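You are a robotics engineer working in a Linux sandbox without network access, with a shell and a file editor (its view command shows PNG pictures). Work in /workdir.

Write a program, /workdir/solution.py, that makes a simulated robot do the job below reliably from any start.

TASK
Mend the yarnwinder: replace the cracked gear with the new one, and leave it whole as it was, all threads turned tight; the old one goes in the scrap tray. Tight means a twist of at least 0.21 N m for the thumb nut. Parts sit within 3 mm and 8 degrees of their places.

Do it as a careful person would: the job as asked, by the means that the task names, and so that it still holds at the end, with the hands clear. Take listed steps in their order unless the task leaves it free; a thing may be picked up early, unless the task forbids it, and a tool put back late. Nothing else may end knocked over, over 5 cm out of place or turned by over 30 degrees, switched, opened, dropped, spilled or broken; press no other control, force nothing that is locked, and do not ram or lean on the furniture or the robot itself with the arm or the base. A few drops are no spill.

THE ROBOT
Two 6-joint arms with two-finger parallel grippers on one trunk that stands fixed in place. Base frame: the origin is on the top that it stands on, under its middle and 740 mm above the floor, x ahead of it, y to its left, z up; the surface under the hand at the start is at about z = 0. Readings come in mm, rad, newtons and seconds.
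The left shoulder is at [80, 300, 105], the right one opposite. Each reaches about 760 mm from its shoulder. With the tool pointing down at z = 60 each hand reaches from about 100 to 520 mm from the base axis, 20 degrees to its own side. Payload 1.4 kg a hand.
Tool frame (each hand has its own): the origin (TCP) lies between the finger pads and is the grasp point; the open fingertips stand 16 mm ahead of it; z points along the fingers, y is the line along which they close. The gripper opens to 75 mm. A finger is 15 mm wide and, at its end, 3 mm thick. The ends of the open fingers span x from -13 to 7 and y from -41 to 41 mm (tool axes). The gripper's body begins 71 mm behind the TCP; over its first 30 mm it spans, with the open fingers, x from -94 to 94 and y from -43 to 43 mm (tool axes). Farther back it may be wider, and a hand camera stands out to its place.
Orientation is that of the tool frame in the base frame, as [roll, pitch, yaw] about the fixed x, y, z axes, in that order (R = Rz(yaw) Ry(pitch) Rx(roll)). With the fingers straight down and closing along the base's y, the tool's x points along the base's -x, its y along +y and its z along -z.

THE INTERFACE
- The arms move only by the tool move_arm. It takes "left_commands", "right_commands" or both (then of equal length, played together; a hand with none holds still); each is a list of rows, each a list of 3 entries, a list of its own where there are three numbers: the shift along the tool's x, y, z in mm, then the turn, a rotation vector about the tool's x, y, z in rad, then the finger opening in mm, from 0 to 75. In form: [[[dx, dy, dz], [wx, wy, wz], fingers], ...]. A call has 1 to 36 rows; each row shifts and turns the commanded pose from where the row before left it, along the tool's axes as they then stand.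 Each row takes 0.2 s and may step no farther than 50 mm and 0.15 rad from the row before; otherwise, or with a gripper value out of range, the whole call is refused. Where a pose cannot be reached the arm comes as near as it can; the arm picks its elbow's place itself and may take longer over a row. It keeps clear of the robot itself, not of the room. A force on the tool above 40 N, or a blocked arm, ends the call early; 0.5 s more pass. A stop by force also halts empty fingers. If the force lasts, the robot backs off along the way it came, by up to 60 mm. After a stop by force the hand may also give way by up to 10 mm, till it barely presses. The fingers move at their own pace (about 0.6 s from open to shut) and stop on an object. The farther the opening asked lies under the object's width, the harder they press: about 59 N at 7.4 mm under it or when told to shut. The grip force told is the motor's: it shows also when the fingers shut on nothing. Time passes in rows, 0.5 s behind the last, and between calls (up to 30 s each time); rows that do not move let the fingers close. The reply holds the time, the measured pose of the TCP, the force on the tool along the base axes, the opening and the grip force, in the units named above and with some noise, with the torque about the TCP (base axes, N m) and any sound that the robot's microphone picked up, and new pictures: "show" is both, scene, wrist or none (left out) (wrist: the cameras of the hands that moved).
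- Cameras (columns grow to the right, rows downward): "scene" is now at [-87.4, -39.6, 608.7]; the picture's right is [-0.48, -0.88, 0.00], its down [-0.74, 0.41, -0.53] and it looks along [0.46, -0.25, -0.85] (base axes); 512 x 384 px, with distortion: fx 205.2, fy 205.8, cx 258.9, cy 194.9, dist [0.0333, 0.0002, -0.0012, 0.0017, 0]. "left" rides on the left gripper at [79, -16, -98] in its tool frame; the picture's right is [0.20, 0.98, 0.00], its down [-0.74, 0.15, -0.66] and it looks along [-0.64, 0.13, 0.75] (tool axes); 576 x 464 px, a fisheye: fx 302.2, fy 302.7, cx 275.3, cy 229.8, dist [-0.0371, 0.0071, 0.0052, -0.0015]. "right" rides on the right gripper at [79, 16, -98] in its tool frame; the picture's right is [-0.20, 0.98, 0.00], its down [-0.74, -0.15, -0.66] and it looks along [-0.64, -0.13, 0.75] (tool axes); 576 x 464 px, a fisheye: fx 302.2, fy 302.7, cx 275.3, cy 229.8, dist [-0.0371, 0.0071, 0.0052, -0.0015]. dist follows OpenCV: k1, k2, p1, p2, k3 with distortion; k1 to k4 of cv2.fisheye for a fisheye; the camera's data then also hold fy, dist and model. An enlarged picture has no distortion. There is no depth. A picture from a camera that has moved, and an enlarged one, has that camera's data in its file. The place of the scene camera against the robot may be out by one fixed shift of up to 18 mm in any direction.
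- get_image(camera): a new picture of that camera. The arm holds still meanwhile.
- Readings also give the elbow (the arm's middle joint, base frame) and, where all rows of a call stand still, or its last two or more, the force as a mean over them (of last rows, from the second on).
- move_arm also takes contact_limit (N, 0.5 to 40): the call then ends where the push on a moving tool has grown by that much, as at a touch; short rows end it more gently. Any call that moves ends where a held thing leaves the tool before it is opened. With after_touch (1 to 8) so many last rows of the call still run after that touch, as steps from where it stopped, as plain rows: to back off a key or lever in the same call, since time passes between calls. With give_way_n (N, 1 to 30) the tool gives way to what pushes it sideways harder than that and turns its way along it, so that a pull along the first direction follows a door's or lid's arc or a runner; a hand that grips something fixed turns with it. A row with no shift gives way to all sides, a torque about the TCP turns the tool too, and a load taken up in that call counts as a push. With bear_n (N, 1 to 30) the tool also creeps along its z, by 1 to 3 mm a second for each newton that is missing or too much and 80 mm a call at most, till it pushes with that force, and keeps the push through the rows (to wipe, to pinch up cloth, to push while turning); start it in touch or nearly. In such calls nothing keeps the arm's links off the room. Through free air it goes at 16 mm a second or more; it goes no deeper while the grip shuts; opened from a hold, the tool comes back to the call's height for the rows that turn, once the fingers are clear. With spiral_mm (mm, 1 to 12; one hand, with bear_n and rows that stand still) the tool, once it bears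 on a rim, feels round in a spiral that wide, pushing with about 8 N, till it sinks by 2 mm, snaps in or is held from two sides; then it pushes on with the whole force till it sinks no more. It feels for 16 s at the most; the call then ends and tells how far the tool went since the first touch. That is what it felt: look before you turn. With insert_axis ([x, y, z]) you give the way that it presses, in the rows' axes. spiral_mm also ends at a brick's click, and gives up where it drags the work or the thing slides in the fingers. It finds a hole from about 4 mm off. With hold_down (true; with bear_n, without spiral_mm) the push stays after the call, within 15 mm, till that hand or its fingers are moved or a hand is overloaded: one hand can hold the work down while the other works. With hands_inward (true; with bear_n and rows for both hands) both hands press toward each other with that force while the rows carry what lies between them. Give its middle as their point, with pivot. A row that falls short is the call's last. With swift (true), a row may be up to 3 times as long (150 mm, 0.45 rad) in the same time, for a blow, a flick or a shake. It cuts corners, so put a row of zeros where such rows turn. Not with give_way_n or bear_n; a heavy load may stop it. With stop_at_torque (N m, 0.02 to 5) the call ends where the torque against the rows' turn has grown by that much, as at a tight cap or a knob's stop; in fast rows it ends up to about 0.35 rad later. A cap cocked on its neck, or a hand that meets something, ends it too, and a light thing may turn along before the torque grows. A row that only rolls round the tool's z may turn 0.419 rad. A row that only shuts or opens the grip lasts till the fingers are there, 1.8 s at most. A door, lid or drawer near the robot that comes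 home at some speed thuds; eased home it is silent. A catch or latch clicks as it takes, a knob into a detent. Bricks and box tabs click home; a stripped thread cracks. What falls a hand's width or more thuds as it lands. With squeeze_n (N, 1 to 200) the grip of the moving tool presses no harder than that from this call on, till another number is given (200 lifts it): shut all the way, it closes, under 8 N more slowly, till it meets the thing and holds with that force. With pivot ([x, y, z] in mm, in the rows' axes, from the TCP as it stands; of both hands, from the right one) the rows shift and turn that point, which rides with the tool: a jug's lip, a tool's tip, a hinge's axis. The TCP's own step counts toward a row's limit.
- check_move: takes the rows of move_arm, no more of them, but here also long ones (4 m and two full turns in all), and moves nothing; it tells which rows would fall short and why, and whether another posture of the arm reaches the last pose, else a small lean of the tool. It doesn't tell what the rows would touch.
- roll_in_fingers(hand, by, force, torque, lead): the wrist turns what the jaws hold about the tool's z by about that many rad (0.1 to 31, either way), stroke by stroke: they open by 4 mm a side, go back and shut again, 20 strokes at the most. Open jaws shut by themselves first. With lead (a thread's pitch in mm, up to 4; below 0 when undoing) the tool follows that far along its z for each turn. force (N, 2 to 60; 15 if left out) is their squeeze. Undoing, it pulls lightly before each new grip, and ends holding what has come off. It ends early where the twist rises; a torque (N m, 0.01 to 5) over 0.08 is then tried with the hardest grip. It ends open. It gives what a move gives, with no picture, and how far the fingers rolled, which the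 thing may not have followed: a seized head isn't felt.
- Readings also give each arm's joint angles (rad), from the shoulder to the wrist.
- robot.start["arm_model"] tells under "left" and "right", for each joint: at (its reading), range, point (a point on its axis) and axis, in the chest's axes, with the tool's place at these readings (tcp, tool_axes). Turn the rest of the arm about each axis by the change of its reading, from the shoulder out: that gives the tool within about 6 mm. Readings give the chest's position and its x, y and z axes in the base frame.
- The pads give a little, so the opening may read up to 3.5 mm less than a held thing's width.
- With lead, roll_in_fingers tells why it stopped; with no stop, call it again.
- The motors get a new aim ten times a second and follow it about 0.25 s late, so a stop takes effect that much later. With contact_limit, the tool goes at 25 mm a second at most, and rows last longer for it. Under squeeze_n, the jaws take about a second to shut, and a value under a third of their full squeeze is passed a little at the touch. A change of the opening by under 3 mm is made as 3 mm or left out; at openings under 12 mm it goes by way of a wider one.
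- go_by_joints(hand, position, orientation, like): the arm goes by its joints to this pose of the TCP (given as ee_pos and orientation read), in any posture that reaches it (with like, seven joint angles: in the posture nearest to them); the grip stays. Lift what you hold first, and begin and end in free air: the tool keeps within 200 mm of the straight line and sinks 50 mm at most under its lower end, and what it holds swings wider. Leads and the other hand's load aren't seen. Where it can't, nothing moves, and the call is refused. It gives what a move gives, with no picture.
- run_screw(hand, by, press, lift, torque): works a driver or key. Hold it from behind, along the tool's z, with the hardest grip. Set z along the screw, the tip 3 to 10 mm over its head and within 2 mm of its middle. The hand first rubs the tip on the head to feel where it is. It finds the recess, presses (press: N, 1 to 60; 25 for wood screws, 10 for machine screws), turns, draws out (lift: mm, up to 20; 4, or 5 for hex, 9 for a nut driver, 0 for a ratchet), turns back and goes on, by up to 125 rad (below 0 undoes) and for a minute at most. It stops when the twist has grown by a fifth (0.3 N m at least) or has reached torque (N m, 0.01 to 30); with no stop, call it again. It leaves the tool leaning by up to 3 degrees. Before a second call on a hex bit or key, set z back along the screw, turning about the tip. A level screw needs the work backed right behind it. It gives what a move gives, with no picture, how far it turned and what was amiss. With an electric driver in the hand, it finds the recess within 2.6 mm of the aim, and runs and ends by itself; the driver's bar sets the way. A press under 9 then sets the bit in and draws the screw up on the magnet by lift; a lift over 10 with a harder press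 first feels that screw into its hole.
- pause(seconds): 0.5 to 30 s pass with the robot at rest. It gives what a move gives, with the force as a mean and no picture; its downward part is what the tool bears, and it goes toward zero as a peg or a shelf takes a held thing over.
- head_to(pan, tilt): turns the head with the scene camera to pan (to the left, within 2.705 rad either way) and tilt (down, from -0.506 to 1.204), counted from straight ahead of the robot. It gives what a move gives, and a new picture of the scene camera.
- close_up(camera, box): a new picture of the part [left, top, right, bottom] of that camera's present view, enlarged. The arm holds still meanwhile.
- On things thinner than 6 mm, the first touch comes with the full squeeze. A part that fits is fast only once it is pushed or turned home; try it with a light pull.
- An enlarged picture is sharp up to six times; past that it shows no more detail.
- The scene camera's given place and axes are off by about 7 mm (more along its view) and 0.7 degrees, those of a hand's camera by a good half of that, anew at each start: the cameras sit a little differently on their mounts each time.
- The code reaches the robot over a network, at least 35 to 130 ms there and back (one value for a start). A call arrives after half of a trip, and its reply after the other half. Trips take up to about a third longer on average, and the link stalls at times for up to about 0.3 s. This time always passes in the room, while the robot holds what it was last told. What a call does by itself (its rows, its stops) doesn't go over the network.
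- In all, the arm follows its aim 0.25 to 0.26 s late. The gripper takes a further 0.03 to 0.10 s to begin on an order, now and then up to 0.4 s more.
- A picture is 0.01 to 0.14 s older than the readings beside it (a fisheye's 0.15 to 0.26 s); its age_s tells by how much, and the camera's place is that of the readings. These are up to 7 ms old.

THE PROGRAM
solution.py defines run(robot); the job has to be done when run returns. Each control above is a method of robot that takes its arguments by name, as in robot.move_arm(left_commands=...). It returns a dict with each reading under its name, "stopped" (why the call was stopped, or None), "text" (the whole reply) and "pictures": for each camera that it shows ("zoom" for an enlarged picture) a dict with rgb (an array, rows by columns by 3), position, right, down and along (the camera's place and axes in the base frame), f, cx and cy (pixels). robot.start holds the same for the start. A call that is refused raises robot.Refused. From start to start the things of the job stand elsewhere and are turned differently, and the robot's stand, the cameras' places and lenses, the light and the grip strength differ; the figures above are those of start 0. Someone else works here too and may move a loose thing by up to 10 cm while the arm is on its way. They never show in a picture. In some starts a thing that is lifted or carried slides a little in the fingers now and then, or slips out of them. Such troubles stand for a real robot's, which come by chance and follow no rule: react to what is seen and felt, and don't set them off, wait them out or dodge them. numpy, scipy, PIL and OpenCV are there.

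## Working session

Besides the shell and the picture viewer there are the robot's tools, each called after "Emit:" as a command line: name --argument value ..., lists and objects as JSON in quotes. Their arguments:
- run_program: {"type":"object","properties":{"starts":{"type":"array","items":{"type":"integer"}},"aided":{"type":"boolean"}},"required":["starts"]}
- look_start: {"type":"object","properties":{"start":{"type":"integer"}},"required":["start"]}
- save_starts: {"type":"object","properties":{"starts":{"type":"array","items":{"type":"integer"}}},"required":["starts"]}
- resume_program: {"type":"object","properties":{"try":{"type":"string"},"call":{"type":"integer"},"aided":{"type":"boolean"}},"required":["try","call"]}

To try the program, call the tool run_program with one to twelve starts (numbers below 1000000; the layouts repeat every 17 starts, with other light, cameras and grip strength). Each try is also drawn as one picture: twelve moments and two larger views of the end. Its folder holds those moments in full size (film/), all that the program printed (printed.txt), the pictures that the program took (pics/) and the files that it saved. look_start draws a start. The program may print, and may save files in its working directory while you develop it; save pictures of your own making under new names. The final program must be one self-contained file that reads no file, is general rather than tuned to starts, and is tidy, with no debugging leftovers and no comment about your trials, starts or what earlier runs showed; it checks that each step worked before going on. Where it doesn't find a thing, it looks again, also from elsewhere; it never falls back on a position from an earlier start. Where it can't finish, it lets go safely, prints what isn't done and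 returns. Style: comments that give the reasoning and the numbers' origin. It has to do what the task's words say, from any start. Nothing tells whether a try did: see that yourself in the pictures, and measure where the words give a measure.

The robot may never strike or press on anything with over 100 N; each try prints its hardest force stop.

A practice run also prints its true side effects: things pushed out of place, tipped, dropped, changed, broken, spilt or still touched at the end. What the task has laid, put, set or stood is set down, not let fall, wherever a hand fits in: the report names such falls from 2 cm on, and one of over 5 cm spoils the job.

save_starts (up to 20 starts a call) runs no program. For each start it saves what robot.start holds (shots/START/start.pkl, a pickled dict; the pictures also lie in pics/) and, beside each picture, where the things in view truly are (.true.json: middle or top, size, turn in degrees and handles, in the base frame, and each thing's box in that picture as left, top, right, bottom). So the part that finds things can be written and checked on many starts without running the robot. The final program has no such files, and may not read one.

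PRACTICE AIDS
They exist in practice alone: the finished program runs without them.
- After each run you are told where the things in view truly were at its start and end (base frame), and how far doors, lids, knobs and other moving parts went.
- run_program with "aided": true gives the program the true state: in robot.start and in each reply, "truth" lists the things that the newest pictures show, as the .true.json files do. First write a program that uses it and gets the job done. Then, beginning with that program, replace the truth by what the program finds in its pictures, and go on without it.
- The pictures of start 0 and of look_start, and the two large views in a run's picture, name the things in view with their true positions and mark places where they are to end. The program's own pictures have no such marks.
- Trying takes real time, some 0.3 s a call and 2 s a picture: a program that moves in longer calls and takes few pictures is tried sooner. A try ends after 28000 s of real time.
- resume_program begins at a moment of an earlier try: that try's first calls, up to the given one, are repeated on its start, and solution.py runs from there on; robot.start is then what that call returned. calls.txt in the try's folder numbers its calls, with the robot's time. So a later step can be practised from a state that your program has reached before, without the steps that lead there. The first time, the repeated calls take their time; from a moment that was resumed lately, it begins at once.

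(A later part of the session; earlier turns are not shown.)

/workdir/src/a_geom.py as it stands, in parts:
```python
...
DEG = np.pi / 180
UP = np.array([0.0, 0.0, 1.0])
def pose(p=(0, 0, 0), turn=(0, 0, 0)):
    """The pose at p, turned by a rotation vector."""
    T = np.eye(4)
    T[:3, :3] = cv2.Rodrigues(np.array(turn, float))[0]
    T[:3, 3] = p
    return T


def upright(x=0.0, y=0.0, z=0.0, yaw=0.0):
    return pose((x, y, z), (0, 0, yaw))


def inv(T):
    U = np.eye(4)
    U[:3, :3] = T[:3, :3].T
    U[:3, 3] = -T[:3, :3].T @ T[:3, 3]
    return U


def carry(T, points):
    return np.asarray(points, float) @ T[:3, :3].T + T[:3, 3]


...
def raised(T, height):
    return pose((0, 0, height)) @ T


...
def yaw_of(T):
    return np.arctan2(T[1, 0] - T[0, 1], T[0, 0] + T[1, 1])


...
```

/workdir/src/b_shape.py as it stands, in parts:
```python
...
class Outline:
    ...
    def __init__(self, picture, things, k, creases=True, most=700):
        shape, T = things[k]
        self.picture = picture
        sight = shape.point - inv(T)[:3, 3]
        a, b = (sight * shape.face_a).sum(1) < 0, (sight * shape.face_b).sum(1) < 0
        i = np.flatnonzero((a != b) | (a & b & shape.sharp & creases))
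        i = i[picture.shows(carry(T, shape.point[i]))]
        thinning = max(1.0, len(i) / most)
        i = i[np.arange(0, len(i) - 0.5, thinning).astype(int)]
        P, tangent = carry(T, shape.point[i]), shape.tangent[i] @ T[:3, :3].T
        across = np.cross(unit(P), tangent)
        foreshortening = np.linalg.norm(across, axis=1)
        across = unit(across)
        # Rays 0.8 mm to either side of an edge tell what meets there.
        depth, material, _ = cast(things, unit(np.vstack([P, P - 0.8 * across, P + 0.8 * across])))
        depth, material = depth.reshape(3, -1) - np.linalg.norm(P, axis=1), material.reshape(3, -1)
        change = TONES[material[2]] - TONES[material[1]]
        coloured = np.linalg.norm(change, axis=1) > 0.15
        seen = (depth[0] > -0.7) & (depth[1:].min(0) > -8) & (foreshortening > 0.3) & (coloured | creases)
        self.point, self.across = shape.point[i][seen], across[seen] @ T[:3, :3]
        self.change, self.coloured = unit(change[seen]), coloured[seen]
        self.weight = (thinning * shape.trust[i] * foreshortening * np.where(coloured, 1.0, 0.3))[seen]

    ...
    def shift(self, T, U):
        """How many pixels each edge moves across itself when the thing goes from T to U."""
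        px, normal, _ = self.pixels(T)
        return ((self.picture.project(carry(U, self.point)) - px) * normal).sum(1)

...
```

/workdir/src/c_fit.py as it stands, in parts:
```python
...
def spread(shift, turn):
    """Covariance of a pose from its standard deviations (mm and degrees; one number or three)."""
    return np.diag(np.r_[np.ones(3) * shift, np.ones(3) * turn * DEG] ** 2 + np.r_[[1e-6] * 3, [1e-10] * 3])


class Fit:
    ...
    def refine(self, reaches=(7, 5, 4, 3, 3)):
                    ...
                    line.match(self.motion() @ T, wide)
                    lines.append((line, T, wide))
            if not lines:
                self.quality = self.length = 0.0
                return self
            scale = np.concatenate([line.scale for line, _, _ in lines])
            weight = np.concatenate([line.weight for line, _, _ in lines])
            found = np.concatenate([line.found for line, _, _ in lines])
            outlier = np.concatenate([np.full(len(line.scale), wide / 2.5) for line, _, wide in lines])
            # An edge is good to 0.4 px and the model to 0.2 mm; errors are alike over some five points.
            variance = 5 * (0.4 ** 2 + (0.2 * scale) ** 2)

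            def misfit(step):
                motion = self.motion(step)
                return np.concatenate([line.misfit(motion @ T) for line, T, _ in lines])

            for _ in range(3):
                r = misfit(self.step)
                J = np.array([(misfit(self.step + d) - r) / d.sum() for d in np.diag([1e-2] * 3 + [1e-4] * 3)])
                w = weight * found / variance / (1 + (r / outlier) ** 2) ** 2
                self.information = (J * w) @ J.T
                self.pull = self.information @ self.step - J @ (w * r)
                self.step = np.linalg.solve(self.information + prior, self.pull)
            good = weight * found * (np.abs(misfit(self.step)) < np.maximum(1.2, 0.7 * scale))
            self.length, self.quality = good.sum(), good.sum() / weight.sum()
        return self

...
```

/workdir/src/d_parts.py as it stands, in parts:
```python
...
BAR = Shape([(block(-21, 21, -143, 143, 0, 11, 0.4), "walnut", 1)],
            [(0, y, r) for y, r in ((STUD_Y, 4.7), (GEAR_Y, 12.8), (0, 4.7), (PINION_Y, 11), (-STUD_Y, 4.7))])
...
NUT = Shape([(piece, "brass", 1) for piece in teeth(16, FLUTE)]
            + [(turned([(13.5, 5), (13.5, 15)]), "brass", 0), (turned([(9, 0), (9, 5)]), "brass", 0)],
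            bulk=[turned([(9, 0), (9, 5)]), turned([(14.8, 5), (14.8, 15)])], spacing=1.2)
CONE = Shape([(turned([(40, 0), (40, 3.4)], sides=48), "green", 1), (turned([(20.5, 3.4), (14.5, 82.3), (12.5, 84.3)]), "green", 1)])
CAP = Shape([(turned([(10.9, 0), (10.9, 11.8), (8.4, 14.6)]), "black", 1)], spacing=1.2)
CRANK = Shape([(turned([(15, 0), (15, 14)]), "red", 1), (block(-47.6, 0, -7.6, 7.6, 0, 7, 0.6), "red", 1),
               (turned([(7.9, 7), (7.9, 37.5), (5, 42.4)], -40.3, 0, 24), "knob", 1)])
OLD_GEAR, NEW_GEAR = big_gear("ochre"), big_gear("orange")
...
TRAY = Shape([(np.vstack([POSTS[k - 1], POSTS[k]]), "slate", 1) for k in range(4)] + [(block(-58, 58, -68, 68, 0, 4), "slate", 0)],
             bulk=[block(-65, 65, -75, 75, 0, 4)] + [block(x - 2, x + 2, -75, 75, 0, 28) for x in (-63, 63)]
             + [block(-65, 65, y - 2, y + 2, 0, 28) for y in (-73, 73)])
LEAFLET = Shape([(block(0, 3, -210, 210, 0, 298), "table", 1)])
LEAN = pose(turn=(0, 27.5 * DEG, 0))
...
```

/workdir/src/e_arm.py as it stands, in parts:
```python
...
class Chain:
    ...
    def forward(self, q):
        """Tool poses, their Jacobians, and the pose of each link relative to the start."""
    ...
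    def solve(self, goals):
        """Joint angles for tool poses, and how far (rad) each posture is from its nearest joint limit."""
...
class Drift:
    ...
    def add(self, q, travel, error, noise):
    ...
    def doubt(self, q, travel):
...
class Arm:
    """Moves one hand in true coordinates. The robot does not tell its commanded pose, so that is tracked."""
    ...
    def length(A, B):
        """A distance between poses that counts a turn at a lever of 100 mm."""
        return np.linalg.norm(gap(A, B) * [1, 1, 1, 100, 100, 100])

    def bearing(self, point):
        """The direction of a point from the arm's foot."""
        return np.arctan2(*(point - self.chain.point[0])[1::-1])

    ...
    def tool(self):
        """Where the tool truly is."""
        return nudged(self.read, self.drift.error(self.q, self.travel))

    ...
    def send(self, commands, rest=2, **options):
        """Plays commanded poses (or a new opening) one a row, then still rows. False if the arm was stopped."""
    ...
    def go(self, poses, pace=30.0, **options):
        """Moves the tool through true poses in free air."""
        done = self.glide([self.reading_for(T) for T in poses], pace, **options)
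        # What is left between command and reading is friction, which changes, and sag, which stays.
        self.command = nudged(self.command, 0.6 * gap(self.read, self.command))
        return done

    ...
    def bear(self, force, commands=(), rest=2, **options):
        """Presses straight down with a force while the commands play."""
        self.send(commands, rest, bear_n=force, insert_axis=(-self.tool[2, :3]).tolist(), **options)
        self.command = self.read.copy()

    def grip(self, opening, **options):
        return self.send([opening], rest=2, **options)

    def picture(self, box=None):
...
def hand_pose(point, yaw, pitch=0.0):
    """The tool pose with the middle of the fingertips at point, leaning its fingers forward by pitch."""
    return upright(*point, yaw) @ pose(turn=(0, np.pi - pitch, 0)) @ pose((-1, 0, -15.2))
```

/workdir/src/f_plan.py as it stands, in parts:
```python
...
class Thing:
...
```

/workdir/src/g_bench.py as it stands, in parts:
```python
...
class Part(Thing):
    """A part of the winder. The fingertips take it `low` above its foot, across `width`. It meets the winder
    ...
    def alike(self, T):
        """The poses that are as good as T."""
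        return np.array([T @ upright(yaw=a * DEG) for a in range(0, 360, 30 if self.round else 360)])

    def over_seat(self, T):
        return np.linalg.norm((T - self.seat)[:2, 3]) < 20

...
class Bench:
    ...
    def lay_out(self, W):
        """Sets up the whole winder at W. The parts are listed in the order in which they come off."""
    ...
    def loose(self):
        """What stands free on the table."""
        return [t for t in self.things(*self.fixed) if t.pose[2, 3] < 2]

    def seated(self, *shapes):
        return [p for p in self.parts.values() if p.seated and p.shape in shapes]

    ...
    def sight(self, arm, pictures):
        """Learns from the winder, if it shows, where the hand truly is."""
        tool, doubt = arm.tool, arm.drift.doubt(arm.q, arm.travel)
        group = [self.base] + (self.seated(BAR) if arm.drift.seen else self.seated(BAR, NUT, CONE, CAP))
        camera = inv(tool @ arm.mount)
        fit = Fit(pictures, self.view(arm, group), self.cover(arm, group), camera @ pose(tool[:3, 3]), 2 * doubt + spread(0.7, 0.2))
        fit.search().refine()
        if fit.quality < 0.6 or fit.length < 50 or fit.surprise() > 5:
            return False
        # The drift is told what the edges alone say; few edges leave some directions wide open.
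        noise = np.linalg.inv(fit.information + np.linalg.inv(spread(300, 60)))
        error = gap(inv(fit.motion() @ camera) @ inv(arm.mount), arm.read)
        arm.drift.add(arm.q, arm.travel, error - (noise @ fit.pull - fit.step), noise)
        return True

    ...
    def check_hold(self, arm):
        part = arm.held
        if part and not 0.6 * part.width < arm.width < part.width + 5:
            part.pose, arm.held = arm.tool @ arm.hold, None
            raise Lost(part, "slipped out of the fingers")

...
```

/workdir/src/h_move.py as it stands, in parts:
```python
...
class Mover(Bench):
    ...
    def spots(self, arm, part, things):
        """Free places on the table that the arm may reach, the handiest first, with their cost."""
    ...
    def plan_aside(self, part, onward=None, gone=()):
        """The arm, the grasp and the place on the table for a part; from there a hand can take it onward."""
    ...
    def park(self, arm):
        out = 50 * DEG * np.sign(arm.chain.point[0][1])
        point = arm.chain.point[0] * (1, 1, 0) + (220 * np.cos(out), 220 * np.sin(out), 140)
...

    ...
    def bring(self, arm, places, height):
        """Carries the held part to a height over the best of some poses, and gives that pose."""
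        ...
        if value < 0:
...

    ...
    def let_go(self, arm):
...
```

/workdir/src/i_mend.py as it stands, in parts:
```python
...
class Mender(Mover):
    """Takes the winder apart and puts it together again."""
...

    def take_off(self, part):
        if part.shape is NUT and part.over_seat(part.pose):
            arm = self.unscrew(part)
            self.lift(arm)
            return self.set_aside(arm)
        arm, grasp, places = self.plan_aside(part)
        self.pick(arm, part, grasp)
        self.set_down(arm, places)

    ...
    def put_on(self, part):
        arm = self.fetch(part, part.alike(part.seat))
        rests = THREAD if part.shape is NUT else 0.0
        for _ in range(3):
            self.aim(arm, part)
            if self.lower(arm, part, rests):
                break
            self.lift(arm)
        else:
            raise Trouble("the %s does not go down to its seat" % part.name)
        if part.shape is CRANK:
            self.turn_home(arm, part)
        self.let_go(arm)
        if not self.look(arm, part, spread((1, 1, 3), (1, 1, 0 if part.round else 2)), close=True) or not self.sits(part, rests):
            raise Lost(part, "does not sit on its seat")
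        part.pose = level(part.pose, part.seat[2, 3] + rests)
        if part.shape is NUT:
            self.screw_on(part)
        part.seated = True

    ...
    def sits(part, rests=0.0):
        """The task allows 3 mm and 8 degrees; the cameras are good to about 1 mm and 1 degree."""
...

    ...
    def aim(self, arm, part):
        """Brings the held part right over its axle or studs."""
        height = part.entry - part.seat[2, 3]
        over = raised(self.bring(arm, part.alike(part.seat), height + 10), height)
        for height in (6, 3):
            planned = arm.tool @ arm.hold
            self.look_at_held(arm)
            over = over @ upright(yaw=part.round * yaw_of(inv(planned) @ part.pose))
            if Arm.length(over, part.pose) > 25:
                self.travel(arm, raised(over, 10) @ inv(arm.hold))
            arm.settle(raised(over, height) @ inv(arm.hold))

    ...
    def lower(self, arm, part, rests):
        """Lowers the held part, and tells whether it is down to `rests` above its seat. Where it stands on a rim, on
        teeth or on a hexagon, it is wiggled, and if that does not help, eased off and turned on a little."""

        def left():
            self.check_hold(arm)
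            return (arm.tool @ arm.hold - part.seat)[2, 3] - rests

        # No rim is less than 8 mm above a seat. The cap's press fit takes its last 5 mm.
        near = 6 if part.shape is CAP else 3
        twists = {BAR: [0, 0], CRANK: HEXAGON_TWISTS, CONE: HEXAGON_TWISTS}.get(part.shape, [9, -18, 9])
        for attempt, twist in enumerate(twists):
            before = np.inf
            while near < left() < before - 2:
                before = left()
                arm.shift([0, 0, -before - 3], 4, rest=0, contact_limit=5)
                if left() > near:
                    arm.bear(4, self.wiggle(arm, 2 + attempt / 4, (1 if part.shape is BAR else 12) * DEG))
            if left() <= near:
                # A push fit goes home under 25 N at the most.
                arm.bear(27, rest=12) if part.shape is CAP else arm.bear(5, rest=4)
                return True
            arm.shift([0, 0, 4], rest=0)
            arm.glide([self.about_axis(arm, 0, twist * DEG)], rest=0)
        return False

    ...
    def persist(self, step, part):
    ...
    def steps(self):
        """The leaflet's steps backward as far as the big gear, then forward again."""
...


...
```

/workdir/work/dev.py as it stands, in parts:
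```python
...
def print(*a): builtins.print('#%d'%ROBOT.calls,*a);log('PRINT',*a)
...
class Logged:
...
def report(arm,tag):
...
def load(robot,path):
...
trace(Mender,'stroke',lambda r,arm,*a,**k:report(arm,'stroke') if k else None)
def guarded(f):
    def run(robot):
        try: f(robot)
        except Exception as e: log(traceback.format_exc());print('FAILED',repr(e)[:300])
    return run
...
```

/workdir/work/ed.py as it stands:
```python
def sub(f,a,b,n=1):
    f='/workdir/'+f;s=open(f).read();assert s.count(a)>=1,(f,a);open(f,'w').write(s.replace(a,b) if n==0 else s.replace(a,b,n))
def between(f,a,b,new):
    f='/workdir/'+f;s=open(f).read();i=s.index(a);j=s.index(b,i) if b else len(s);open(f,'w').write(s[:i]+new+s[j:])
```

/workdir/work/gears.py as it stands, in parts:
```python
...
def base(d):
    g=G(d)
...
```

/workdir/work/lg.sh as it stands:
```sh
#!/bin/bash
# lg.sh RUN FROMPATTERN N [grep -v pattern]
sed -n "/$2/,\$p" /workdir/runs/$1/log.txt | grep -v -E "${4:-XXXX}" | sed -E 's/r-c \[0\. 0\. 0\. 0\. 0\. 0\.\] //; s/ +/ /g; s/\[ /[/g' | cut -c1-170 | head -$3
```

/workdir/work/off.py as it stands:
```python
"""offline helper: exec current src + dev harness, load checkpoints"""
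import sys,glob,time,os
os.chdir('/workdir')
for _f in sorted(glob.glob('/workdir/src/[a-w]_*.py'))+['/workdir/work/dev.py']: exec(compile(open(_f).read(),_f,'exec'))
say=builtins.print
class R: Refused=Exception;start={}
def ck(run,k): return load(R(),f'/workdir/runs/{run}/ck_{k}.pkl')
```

```bash
cd /workdir; work/lg.sh 019_start8 '===== 12' 70 'fit[0-9]+ |travel|reach_for|close_on' | awk '/===== 13/{exit} {print}'; echo; work/lg.sh 019_start15 '===== 15' 50 'fit[0-9]+ |travel|reach_for|close_on' | grep -v -E '^ (touch|bear)'
```

```text
===== 12 put on the left nut
 #497 left nut at [252.9 96.5 -3. ] est-true [0.6 1.3 -3.5] yaw -90.9/-46 tilt 0.1/0
 #500 left nut at [252.7 96.1 -1.7] est-true [0.4 0.9 -2.2] yaw -90.6/-46 tilt 0.1/0
 #506 left nut at [253.6 96.4 35.5] est-true [-0.7 0.2 -0. ] yaw -90.7/-46 tilt 0.1/0
 lift #506 t938 r [251.4 92.9 53.8] yaw 59 lean 10 r-c [0.7 0.5 -6.2 -0.1 -0.1 -0.2] F [0. 0. -3.] Mz 0.05 w 28.7
 #509 left nut at [323.1 -1. 94.8] est-true [1.4 1.3 -0.7] yaw -90.9/-46 tilt 0.5/1
 #514 left nut at [324.4 2.4 91.9] est-true [0.8 0.7 -0.6] yaw -90.6/-46 tilt 0.3/1
 aim #518 t950 r [321.5 0.1 106.2] yaw 60 lean 10 r-c [0.5 1.3 -2.8 -0. -0.2 0. ] F [2. 2. -1.] Mz -0.04 w 28.7
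 touch #519 t952 r [321.2 -0.1 103.9] yaw 60 lean 10 F [-3. -3. -2.] Mz -0.02 w 28.7
 above seat 18.8 est-true [0.7 0.7 -0.9] yaw -89.8/-45 tilt 0.3/1
 bear #520 t956 r [321. 0.9 90.5] yaw 59 lean 10 F [-3. -3. 5.] Mz -0.08 w 28.7
 above seat 5.5 est-true [-0.4 1.8 -2.2] yaw -90.6/-46 tilt 1.1/0
 bear #521 t957 r [321.3 0.8 90.8] yaw 59 lean 10 F [-2. -2. 5.] Mz -0.08 w 28.7
 above seat 5.8 est-true [-0.1 1.7 -1.9] yaw -90.6/-46 tilt 1.1/0
 #525 left nut at [324.6 3.9 72.9] est-true [1. 1.1 -1.6] yaw -90.5/-46 tilt 1.0/0
 strokes right -41 144
 straddle #534 t982 r [327.2 0.3 94.7] yaw 144 lean 12 r-c [-0. 0.1 -0.1 -0. -0. 0.2] F [3. 2. 2.] Mz -0.02 w 40.7
 stroke #535 t986 r [320.2 6.7 93.2] yaw -40 lean 12 r-c [0. 0.9 0.3 0.1 -0.1 1.1] F [-5. -5. 0.] Mz 0.04 w 28.4
 stroke #537 t994 r [319.2 7.1 92.6] yaw -40 lean 12 r-c [-1. 1.4 0.4 0.6 0.2 1.3] F [-0. -1. 1.] Mz 0.08 w 28.3
 stroke #539 t1001 r [319.8 6.8 92.5] yaw -40 lean 12 r-c [-0.4 1.1 0.9 0.5 0.1 1. ] F [-6. -4. 0.] Mz 0.08 w 28.3
 stroke #541 t1009 r [319.4 6.6 91.5] yaw -40 lean 12 r-c [-0.8 0.9 0.6 0.5 0.1 1. ] F [-4. -4. -0.] Mz 0.08 w 28.4
 #544 left nut at [323.3 3. 71.4] est-true [-0.3 0.3 -0.1] yaw 9.5/-58 tilt 0.1/0
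 stroke #545 t1017 r [319.7 6.8 90.6] yaw -40 lean 11 r-c [-0.5 1.1 0.6 0.7 0.2 0.9] F [-3. -1. 3.] Mz 0.06 w 28.6
 stroke #547 t1025 r [319.6 6.6 90.1] yaw -40 lean 12 r-c [-0.6 0.9 0.7 0.6 0.1 1.1] F [1. 1. 1.] Mz 0.09 w 28.8
 stroke #549 t1033 r [319.7 6.4 89.6] yaw -40 lean 12 r-c [-0.5 0.7 0.8 0.5 -0.1 0.9] F [-2. 0. 2.] Mz 0.09 w 28.9
 stroke #551 t1041 r [319.8 6.3 88.9] yaw -40 lean 12 r-c [-0.4 0.6 0.7 0.6 -0.4 0.9] F [-3. -4. -1.] Mz 0.08 w 29.0
 #554 left nut at [323.3 2.7 69.1] est-true [-0.3 -0. -0.4] yaw -1.3/-69 tilt 0.1/0
 stroke #555 t1050 r [320. 5.8 88.1] yaw -40 lean 12 r-c [-0.2 0.1 0.3 0.4 -0.2 1.2] F [-4. -3. -1.] Mz 0.08 w 29.0
 [564 move_arm] stopped in row 25 (right hand): the torque grew by the amount asked; the commanded pose is now the measured one
 twist #565 t1089 r [318.7 2. 87.2] yaw 2 lean 13 r-c [0.2 -0.2 0. 0.2 -0.1 4.4] F [0. 1. 0.] Mz 0.34 w 28.3
 twist #566 t1090 r [318.7 2.4 87.1] yaw 0 lean 12 r-c [0.2 0.2 0. 0.1 0.1 4.5] F [-4. -5. 0.] Mz 0.41 w 28.3
 twist #567 t1092 r [318.8 2.5 87.2] yaw -1 lean 12 r-c [0.3 0.3 0. 0.1 0.1 4.9] F [1. 1. 1.] Mz 0.41 w 28.3
 twist #568 t1093 r [318.9 2.6 87.1] yaw -3 lean 12 r-c [0.4 0.4 0. 0.3 0.2 5.1] F [0. 1. -0.] Mz 0.5 w 28.3
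 twist #569 t1095 r [318.6 2.9 87.1] yaw -5 lean 12 r-c [0.1 0.7 -0.1 0.2 0.1 5.3] F [-3. -3. 0.] Mz 0.53 w 28.3
 twist #570 t1096 r [318.7 2.9 87. ] yaw -6 lean 12 r-c [0.2 0.7 -0.1 0.3 0.2 5.7] F [-4. -3. 0.] Mz 0.57 w 28.3
 #574 left nut at [324.5 3.8 66.3] est-true [0.9 1.1 -0.2] yaw -2.4/-48 tilt 0.2/0
== checkpoint 13 call 574 t 1099.4

===== 15 put on the yarn cone
 #725 yarn cone at [319.6 -251.5 0.4] est-true [0.6 -0.2 -0.4] yaw -29.7/-31 tilt 0.7/0
 #728 yarn cone at [319.9 -251.5 0.7] est-true [0.8 -0.3 -0.1] yaw -29.7/-31 tilt 0.7/0
 #735 yarn cone at [322.6 -251.1 40.7] est-true [0.9 0.1 0.9] yaw -29.0/-31 tilt 0.2/1
 lift #735 t1301 r [321. -251.4 81. ] yaw 10 lean 10 r-c [1.2 0.2 -3.8 0.3 -0.2 -0. ] F [1. 0. -3.] Mz -0.01 w 37.0
 #738 yarn cone at [317. -79.8 94.2] est-true [0.9 0.3 0.4] yaw 1.7/-1 tilt 0.7/0
 #744 yarn cone at [321.2 -79.3 89.3] est-true [0.7 -0.1 0.4] yaw 2.4/-1 tilt 0.1/1
 aim #746 t1314 r [319.2 -80.4 127.5] yaw 39 lean 10 r-c [-0.7 0.6 -1.1 -0.2 0.5 0.5] F [4. 3. 1.] Mz 0.04 w 37.0
 above seat 10.7 est-true [0.6 0.8 -0.1] yaw 2.4/-1 tilt 0.5/1
 above seat -0.7 est-true [-0.5 1.2 -0.6] yaw 1.5/-3 tilt 0.6/1
 above seat -0.8 est-true [-0.2 1. -0.7] yaw 1.4/-3 tilt 0.5/1
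 #753 yarn cone at [321.6 -79.2 70. ] est-true [1.3 -0. 0.2] yaw 1.5/-3 tilt 0.4/0
== checkpoint 16 call 753 t 1325.2
===== 16 turn the crank to where it pointed
 #757 crank at [320.3 17.7 70.2] est-true [0.1 -0.7 0.2] yaw -7.7/-8 tilt 0.6/2
 #759 crank at [320.7 17.7 70.2] est-true [0.5 -0.7 0.3] yaw -7.7/-8 tilt 0.5/2
 #762 crank at [320.6 17.9 70.3] est-true [0.4 -0.5 0.3] yaw -7.7/-8 tilt 0.6/2
 #766 crank at [320.8 17.3 70.2] est-true [0.9 -0.1 0.6] yaw -4.3/-4 tilt 0.7/1
 #769 crank at [320.3 17.9 70.3] est-true [0.5 0.4 -0.2] yaw -0.7/-1 tilt 0.9/1
 turn_home #769 t1342 r [319.8 17.4 87.5] yaw 35 lean 10 r-c [-0.7 1.3 -0.6 0.3 0. -0.9] F [-0. -1. 0.] Mz -0.04 w 28.8
== checkpoint 17 call 771 t 1346.3
== checkpoint end call 773 t 1355.7
```

```bash
cd /workdir; grep -h -E 'stopped|heard|out of reach' runs/019_*/log.txt | grep -v 'torque grew' | sed -E 's/ +/ /g' | cut -c1-160 | sed -E 's/\[[0-9]+ //' | sort | uniq -c | sort -rn | head -20; grep -B3 -A3 -E 'above 40|40 N|force on the tool' runs/019_start8/log.txt | sed -E 's/ +/ /g' | cut -c1-200 | head -30; python3 -c "
import cv2,numpy as np
a=cv2.imread('runs/019_start0/film/06_518s.png');print(a.shape);b=cv2.imread('runs/019_start0/pics/282_scene.png')
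h=a.shape[0];a=cv2.resize(a,None,fx=768/h,fy=768/h,interpolation=cv2.INTER_CUBIC)[:, :800];b=cv2.resize(b,None,fx=2,fy=2,interpolation=cv2.INTER_CUBIC)[:,:700]
cv2.imwrite('work/a.png',np.hstack([a,b]))"
```

```text
      8  move_arm] heard: pop
      4  move_arm] heard: snap
      1 PRINT Trying again, as the right arm did not get there: stopped in row 18 (right hand): the held thing left the tool; the commanded pose is now the measured one
      1 <run_path>.Trouble: the right arm did not get there: stopped in row 18 (right hand): the held thing left the tool; the commanded pose is now the measured one
      1  raise Trouble("the %s arm did not get there: %s" % (arm.side, arm.reply["stopped"] or "out of reach"))
      1  move_arm] stopped in row 8 (right hand): the held thing left the tool; the commanded pose is now the measured one
      1  move_arm] stopped in row 5 (left hand): the held thing left the tool; the commanded pose is now the measured one
      1  move_arm] stopped in row 21 (right hand): the arm was blocked; the commanded pose is now the measured one
      1  move_arm] stopped in row 2 (right hand): the force on the tool passed its limit at 40 N (the readings are from after the stop); the commanded pose is now 
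      1  move_arm] stopped in row 1 (right hand): the force on the tool passed its limit at 40 N (the readings are from after the stop); the commanded pose is now 
      1  move_arm] right hand out of reach, approached as far as the arm can: row 9 (row 9: joint 4 at its end (1 is at the shoulder); short by 6.0 mm and 0.0 rad)
      1  move_arm] right hand out of reach, approached as far as the arm can: row 6 (row 6: joint 4 at its end (1 is at the shoulder); short by 11.0 mm and 0.0 rad
      1  move_arm] right hand out of reach, approached as far as the arm can: row 1 (row 1: the arm can't take that pose from this posture; short by 0.0 mm and 0.0
      1  move_arm] heard: thud | stopped in row 18 (right hand): the held thing left the tool; the commanded pose is now the measured one
 above seat -0.4 est-true [ 0.2 0.3 -0.9] yaw -0.2/0 tilt 0.2/1
 bear #356 t666 r [ 322.9 -124.7 58. ] yaw 69 lean 10 r-c [0. 0. 0. 0. 0. 0.] F [-1. -0. 5.] Mz -0.01 w 18.8
 above seat -1.1 est-true [ 0.6 -0.5 -1.6] yaw -0.1/0 tilt 0.2/1
 [357 move_arm] stopped in row 1 (right hand): the force on the tool passed its limit at 40 N (the readings are from after the stop); the commanded pose is now the measured one
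 fit168 BASE q0.97 len282 [ 0.4 -0.9 -0. -0.1 -0.1 -0.1]
 fit169 DOUBLE q0.96 len209 [ 0. 1.6 0.2 -0.1 0.6 -0.4]
 #360 double gear at [ 323.4 -121.3 19.1] est-true [ 0.8 1.1 -1.4] yaw -0.6/-1 tilt 0.7/0
--
 [664 move_arm] heard: snap
 bear #664 t1211 r [319.8 -71.7 95.8] yaw 39 lean 11 r-c [0. 0. 0. 0. 0. 0.] F [ 0. -0. 24.] Mz -0.04 w 20.9
 above seat -7.8 est-true [-0.6 0.6 -8.5] yaw -0.3/-1 tilt 1.5/4
 [665 move_arm] stopped in row 2 (right hand): the force on the tool passed its limit at 40 N (the readings are from after the stop); the commanded pose is now the measured one
 fit288 BASE+BAR q0.89 len360 [-0.5 0.1 -0.1 -0. 0.1 0.1]
 fit289 CAP q0.96 len115 [ 1.8 0.9 6.9 -0.1 0.4 0. ]
 #668 axle cap at [324.4 -68.8 84.2] est-true [ 1.1 1.4 -1.5] yaw -0.3/-1 tilt 1.1/0
(400, 640, 3)
```

View /workdir/work/a.png

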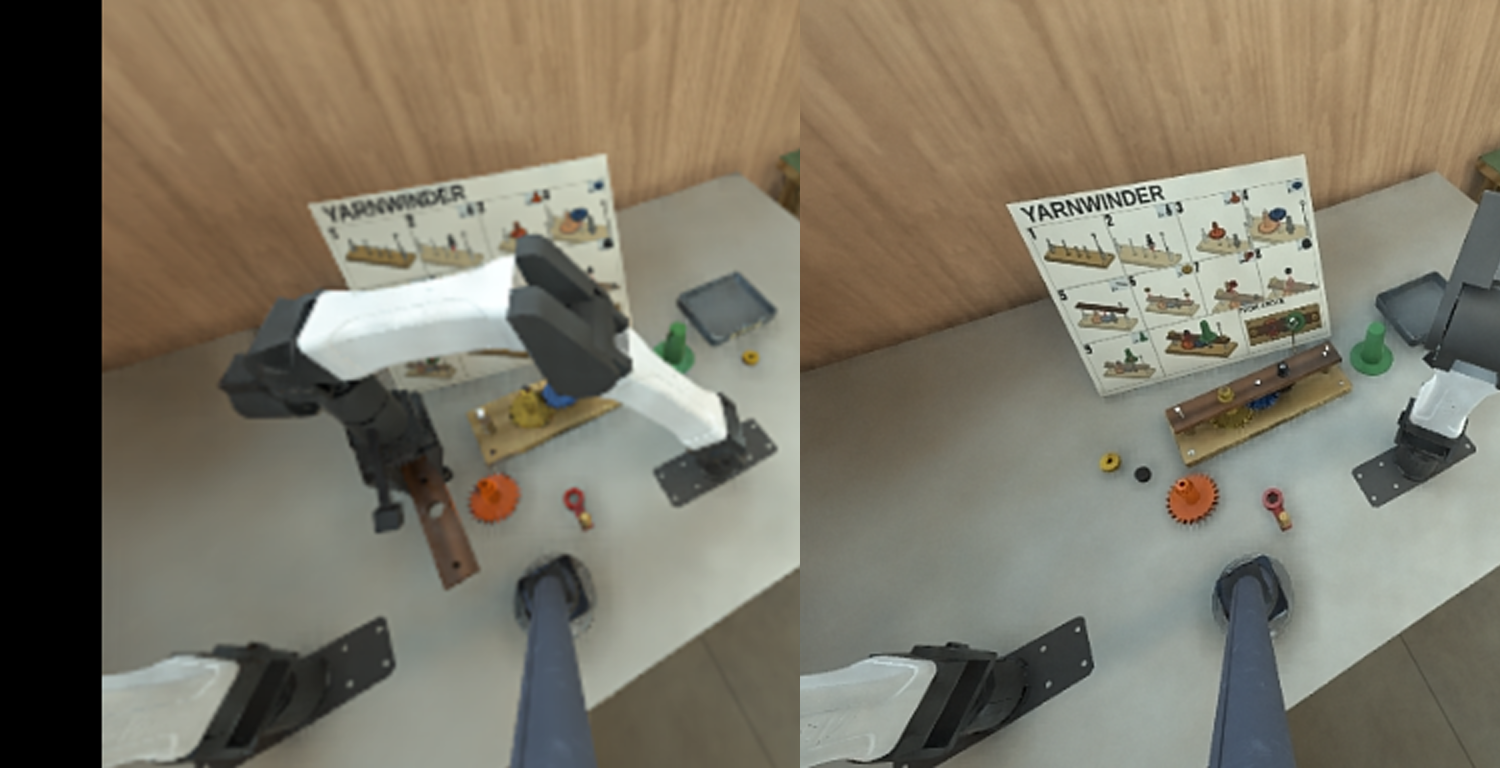

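```bash
cd /workdir; python3 - <<'EOF'
exec(open('/workdir/work/ed.py').read())
# outward sign for the edge bias
sub('src/b_shape.py','''        self.point, self.across = shape.point[i][seen], across[seen] @ T[:3, :3]
''','''        self.point, self.across = shape.point[i][seen], across[seen] @ T[:3, :3]
        self.outward = np.where(depth[2] > depth[1], 1.0, -1.0)[seen]
''')
sub('src/c_fit.py','''            outlier = np.concatenate(''','''            outward = np.concatenate([line.outward for line, _, _ in lines])
            outlier = np.concatenate(''')
sub('src/c_fit.py','''                self.information = (J * w) @ J.T
                self.pull = self.information @ self.step - J @ (w * r)
''','''                # Blur and the model also make a whole outline some 0.3 mm too wide or narrow, which tells nothing.
                swell = 0.3 * scale * outward
                Jw = J * w - np.outer(J @ (w * swell), w * swell) / (1 + w @ swell ** 2)
                self.information = Jw @ J.T
                self.pull = self.information @ self.step - Jw @ r
''')
sub('src/g_bench.py','''        tool, doubt = arm.tool, arm.drift.doubt(arm.q, arm.travel)
''','''        tool, doubt = arm.tool, arm.drift.doubt(arm.q, arm.travel)
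        if arm.held and arm.held.shape is BAR and arm.held.over_seat(tool @ arm.hold):
            return False  # the bar hides all but one edge, which would mislead
''')
sub('src/g_bench.py','''        if part and not 0.6 * part.width < arm.width < part.width + 5:
''','''        if part and ("left the tool" in arm.reply["text"] or not 0.6 * part.width < arm.width < part.width + 5):
''')
sub('src/e_arm.py','''        return self.send([opening], rest=2, **options)
''','''        """A stop on force halts the fingers too, so they are asked again."""
        return any(self.send([opening], rest=2, **options) for _ in range(3))
''')
sub('src/i_mend.py','''        height = part.entry - part.seat[2, 3]
        over = raised(self.bring(arm, part.alike(part.seat), height + 10), height)
''','''        height = part.entry - part.seat[2, 3]
        if part.shape is BAR:
            self.travel(arm, part.seat @ upright(-65, 0, height + 14) @ inv(arm.hold))
            self.look(arm)
        over = raised(self.bring(arm, part.alike(part.seat), height + 10), height)
''')
sub('src/i_mend.py','''        self.let_go(arm)
        if not self.look(arm, part, spread((1, 1, 3), (1, 1, 0 if part.round else 2)), close=True) or not self.sits(part, rests):
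''','''        self.let_go(arm)
        part.pose = upright(*part.seat[:2, 3], part.seat[2, 3] + rests, yaw_of(part.pose))
        if not self.look(arm, part, spread((0.6, 0.6, 3), (1, 1, 0 if part.round else 2)), close=True) or not self.sits(part, rests):
''')
sub('src/i_mend.py','''                arm.bear(27, rest=12) if part.shape is CAP else arm.bear(5, rest=4)
                return True
''','''                arm.bear(27 if part.shape is CAP else 5, rest=12 if part.shape is CAP else 4)
                # The arm gives by 1 mm for 3 N, and would spring forward on letting go.
                arm.shift([0, 0, max(0, arm.force[2] - 3) / 3], 4, rest=1)
                return True
''')
sub('src/i_mend.py','''    def take_off(self, part):
''','''    def take_off(self, part):
        if part in self.loose():
            return
''')
sub('work/dev.py','def guarded(f):','''_recover=Mender.recover
def recover(s,trouble):
    for a in s.arms:
        if not a.parked: report(a,'TROUBLE')
    if isinstance(trouble,Lost): log('   LOST',trouble.thing.name,'at',trouble.thing.pose[:3,3].round())
    save(s,'t%d'%ROBOT.calls);return _recover(s,trouble)
Mender.recover=recover
def guarded(f):''')
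EOF
cat > work/dry.py <<'EOF'
"""dry.py STARTS : planning only, with a perfect fake robot"""
exec(open('/workdir/work/off.py').read())
import json
def print(*a): OUT.append(' '.join(map(str,a))[:110])
def log(*a,**k): pass
def save(*a): pass
def fsend(self,commands,rest=2,**o):
    for T in commands:
        if np.ndim(T): self.command=T.copy()
        elif T is not None: self.opening=T
    CLOCK[0]+=0.2*(len(commands)+rest)+0.6
    q,room=self.chain.solve(self.command)
    if room[0]<-0.02: OUT.append('LIMIT %s %.2f %s'%(self.side,room[0],traceback.extract_stack()[-4].name))
    self.travel+=self.length(self.command,self.read);self.read=self.command.copy();self.q=q[0];self.reply=dict(stopped=None,text='')
    self.width=self.opening if self.opening else WID[0];self.force=np.zeros(3)
    return 'stop_at_torque' not in o
Arm.send=fsend;WID=[0]
class Dry(Mender):
    def look(s,*a,**k): return True
    def look_at_held(s,arm,close=True): arm.held.pose=arm.tool@arm.hold
    def head_eye(s): pass
    def review(s,e): return False
    def check_table(s,a): pass
    def check_hold(s,a): pass
    def nut_height(s,arm,nut,h): return h
    def tighten(s,arm): return True
    def lower(s,arm,part,rests): arm.shift([0,0,part.seat[2,3]+rests-(arm.tool@arm.hold)[2,3]]);return True
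    def travel(s,arm,goal,parking=False):
        if arm.held: CARRY.append((arm.held.name,arm.side[0]))
        t=time.time();Mender.travel(s,arm,goal,parking);TT.append(time.time()-t)
def setup(n,seed):
    r=R();r.start=pickle.load(open(f'shots/{n}/start.pkl','rb'));t=json.load(open(glob.glob(f'shots/{n}/pics/*scene.true.json')[0]));t=t if isinstance(t,list) else t['things']
    tr={x['name']:x for f in glob.glob(f'shots/{n}/pics/*.true.json') for x in (lambda t:t if isinstance(t,list) else t['things'])(json.load(open(f)))}
    global ROBOT,JOB
    ROBOT=Logged(r);job=JOB=Dry(ROBOT);rng=np.random.default_rng(seed*100+n);off=np.r_[rng.normal(0,10,2),0]
    W=upright(*(np.array(tr['bridge bar']['centre'])+off)[:2]);job.lay_out(W)
    L=tr['leaflet'];yaw=(L['yaw']+90)*DEG;job.fixed.append(Thing('leaflet',LEAFLET,upright(*(np.array(L['centre'])+off)[:2],0,yaw)@pose((-96,0,0))@LEAN))
    job.tray=Thing('scrap tray',TRAY,W@upright(40,-370));old=job.parts['cracked gear']
    new=Part('new gear',NEW_GEAR,old.seat,old.width,old.low,old.entry);new.seated=False;new.pose=upright(*(np.array(NEW[n])+off[:2]));job.parts[new.name]=new
    for a in job.arms:
        q=a.chain.solve(hand_pose(W[:3,3]+70*UP,a.bearing(W[:3,3]),0.2))[0][0];T,J,_=a.chain.forward(q[None])
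        a.drift.add(q,0,J[0]@rng.normal(0,1.8*DEG,6)*[.5,.5,.5,1,1,1]+np.r_[off,0,0,0],spread(0.3,0.1))
    return job
NEW=[(169,28),(86,111),(224,122),(360,94),(317,194),(411,258),(214,111),(165,120),(325,143),(193,217),(91,-135),(238,146),(282,-3),(126,46),(234,170),(377,291),(350,274)]
if __name__=='__main__':
  seed=int(sys.argv[1])
  for n in map(int,sys.argv[2:]):
    OUT=[];CLOCK=[0];CARRY=[];TT=[];t0=time.time();job=setup(n,seed);spots=[]
    try:
        for a in job.arms[::-1]: job.park(a)
        bar=job.parts['bridge bar'];bar.spot=job.plan_aside(bar,gone=job.seated(CONE,CAP,CRANK,NUT))[2][0]
        for k,(text,step,part) in enumerate(job.steps()):
            job.persist(step,part)
            if k<7: spots.append('%s%s(%d,%d%s)'%(part.name.split()[-1][:4],CARRY[-1][1].upper(),*carry(inv(job.base.pose),part.pose[:3,3])[:2],'' if part.round else ',%d'%(yaw_of(part.pose)/DEG)))
    except Trouble as e: OUT.append('FAILED '+str(e))
    say(n,' '.join(spots),'carries',len(CARRY),'sim %.0f cpu %.0f route %.0f'%(CLOCK[0],time.time()-t0,sum(TT)),OUT,flush=True)
EOF
export OMP_NUM_THREADS=1 OPENBLAS_NUM_THREADS=1; (timeout 550 python3 work/dry.py 0 8 0 1 2 3 4 > /tmp/d1 2>&1 &  timeout 550 python3 work/dry.py 0 11 10 5 7 12 13 > /tmp/d2 2>&1; wait); cat /tmp/d1 /tmp/d2
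```

```text
8 coneR(-6,-216) capR(-42,191) cranR(-162,47,0) nutL(-102,191) nutR(-66,-276) barR(-102,11,0) gearR(113,35) carries 17 sim 816 cpu 28 route 14 []
0 coneR(-119,-12) capR(-131,71) cranR(-179,47,0) nutR(24,-228) nutR(-35,-252) barR(-35,239,67) gearR(-179,215) carries 17 sim 814 cpu 29 route 15 []
1 coneR(-1,-214) capR(-37,193) cranR(-85,181,0) nutR(-61,241) nutR(-73,-370) barR(-97,1,0) gearR(-181,1) carries 17 sim 792 cpu 28 route 14 []
2 coneR(-1,-214) capR(94,49) cranR(-193,37,0) nutL(-1,229) nutR(-73,-334) barL(-121,-58,0) gearR(-205,-46) carries 17 sim 844 cpu 29 route 17 []
3 coneR(-8,-214) capR(-8,193) cranR(-68,193,0) nutR(-68,253) nutR(-80,-262) barR(-104,1,0) gearR(-188,49) carries 17 sim 783 cpu 25 route 11 []
4 coneR(-5,-220) capR(-77,175) cranR(-161,19,0) nutL(-161,127) nutR(-161,-52) barL(-101,-4,0) gearR(-221,-100) carries 17 sim 841 cpu 27 route 15 []
11 coneR(-116,-41) capR(-92,162) cranR(-92,90,22) nutR(-56,198) nutR(75,-221) barR(99,30,0) gearR(3,-209) carries 20 sim 624 cpu 77 route 21 ['Trying again, as there is no clear way for the right hand.', 'Trying again, as there is no clear way for the right hand.', 'Trying again, as there is no clear way for the right hand.', 'Trying again, as there is no clear way for the right hand.', 'Trying again, as there is no clear way for the right hand.', 'FAILED the bridge bar could not be dealt with in five tries']
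10 coneR(3,-222) capR(3,197) cranR(-116,245,-22) nutR(51,269) nutR(-128,-378) barL(-68,197,-22) gearR(-80,-318) carries 17 sim 978 cpu 36 route 21 []
5 coneR(-3,-222) capR(-111,149) cranL(-3,197,0) nutL(-3,257) nutR(-159,-90) barL(-99,-30,0) gearR(-183,5) carries 17 sim 829 cpu 25 route 12 []
7 coneR(-115,30) capR(-91,150) cranR(27,198,0) nutR(-139,234) nutR(-104,-400) barR(87,-197,-67) gearR(-80,-316) carries 23 sim 668 cpu 110 route 21 ['Trying again, as there is no clear way for the right hand.', 'Trying again, as there is no clear way for the right hand.', 'Trying again, as there is no clear way for the right hand.', 'Trying again, as there is no clear way for the right hand.', 'Trying again, as there is no clear way for the right hand.', 'Trying again, as there is no clear way for the right hand.', 'FAILED the bridge bar could not be dealt with in five tries']
12 coneR(0,-224) capR(-167,51) cranR(-119,195,0) nutR(-167,123) nutR(-83,-260) barR(-143,-200,0) gearR(-119,3) carries 17 sim 791 cpu 25 route 11 []
13 coneR(-4,-223) capR(-4,196) cranR(-160,52,0) nutR(-64,196) nutR(-64,-283) barR(-100,-31,0) gearR(-16,268) carries 17 sim 788 cpu 25 route 12 []
```

```bash
cd /workdir && wc -l src/* work/*.py && cat work/build.sh
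```

```text
   161 src/a_geom.py
   234 src/b_shape.py
   101 src/c_fit.py
    79 src/d_parts.py
   261 src/e_arm.py
   168 src/f_find.py
    87 src/f_plan.py
   257 src/g_bench.py
   271 src/h_move.py
   327 src/i_mend.py
    26 work/armfit.py
    40 work/bundle.py
    93 work/dev.py
    56 work/dry.py
     4 work/ed.py
    40 work/ex1.py
    50 work/ex2.py
    59 work/ex3.py
    24 work/ex4.py
    23 work/ex5.py
     6 work/ex6.py
     6 work/ex7.py
    44 work/exlib.py
    34 work/fing.py
    21 work/fv.py
    43 work/gears.py
    43 work/gears2.py
    15 work/gears3.py
    16 work/gears4.py
    18 work/gears5.py
    47 work/kin.py
    17 work/lf.py
    45 work/model0.py
    17 work/mont.py
     7 work/off.py
    32 work/sv.py
    23 work/t1.py
    12 work/t2.py
    23 work/t3.py
    17 work/t4.py
    12 work/t5.py
     8 work/t6.py
     8 work/t7.py
     8 work/t8.py
    25 work/tones.py
    14 work/tt.py
    21 work/vis.py
    48 work/wind.py
  2991 total
#!/bin/bash
cd /workdir; cat src/*.py "$@" > solution.py; python3 -c "compile(open('solution.py').read(),'solution.py','exec')"
```

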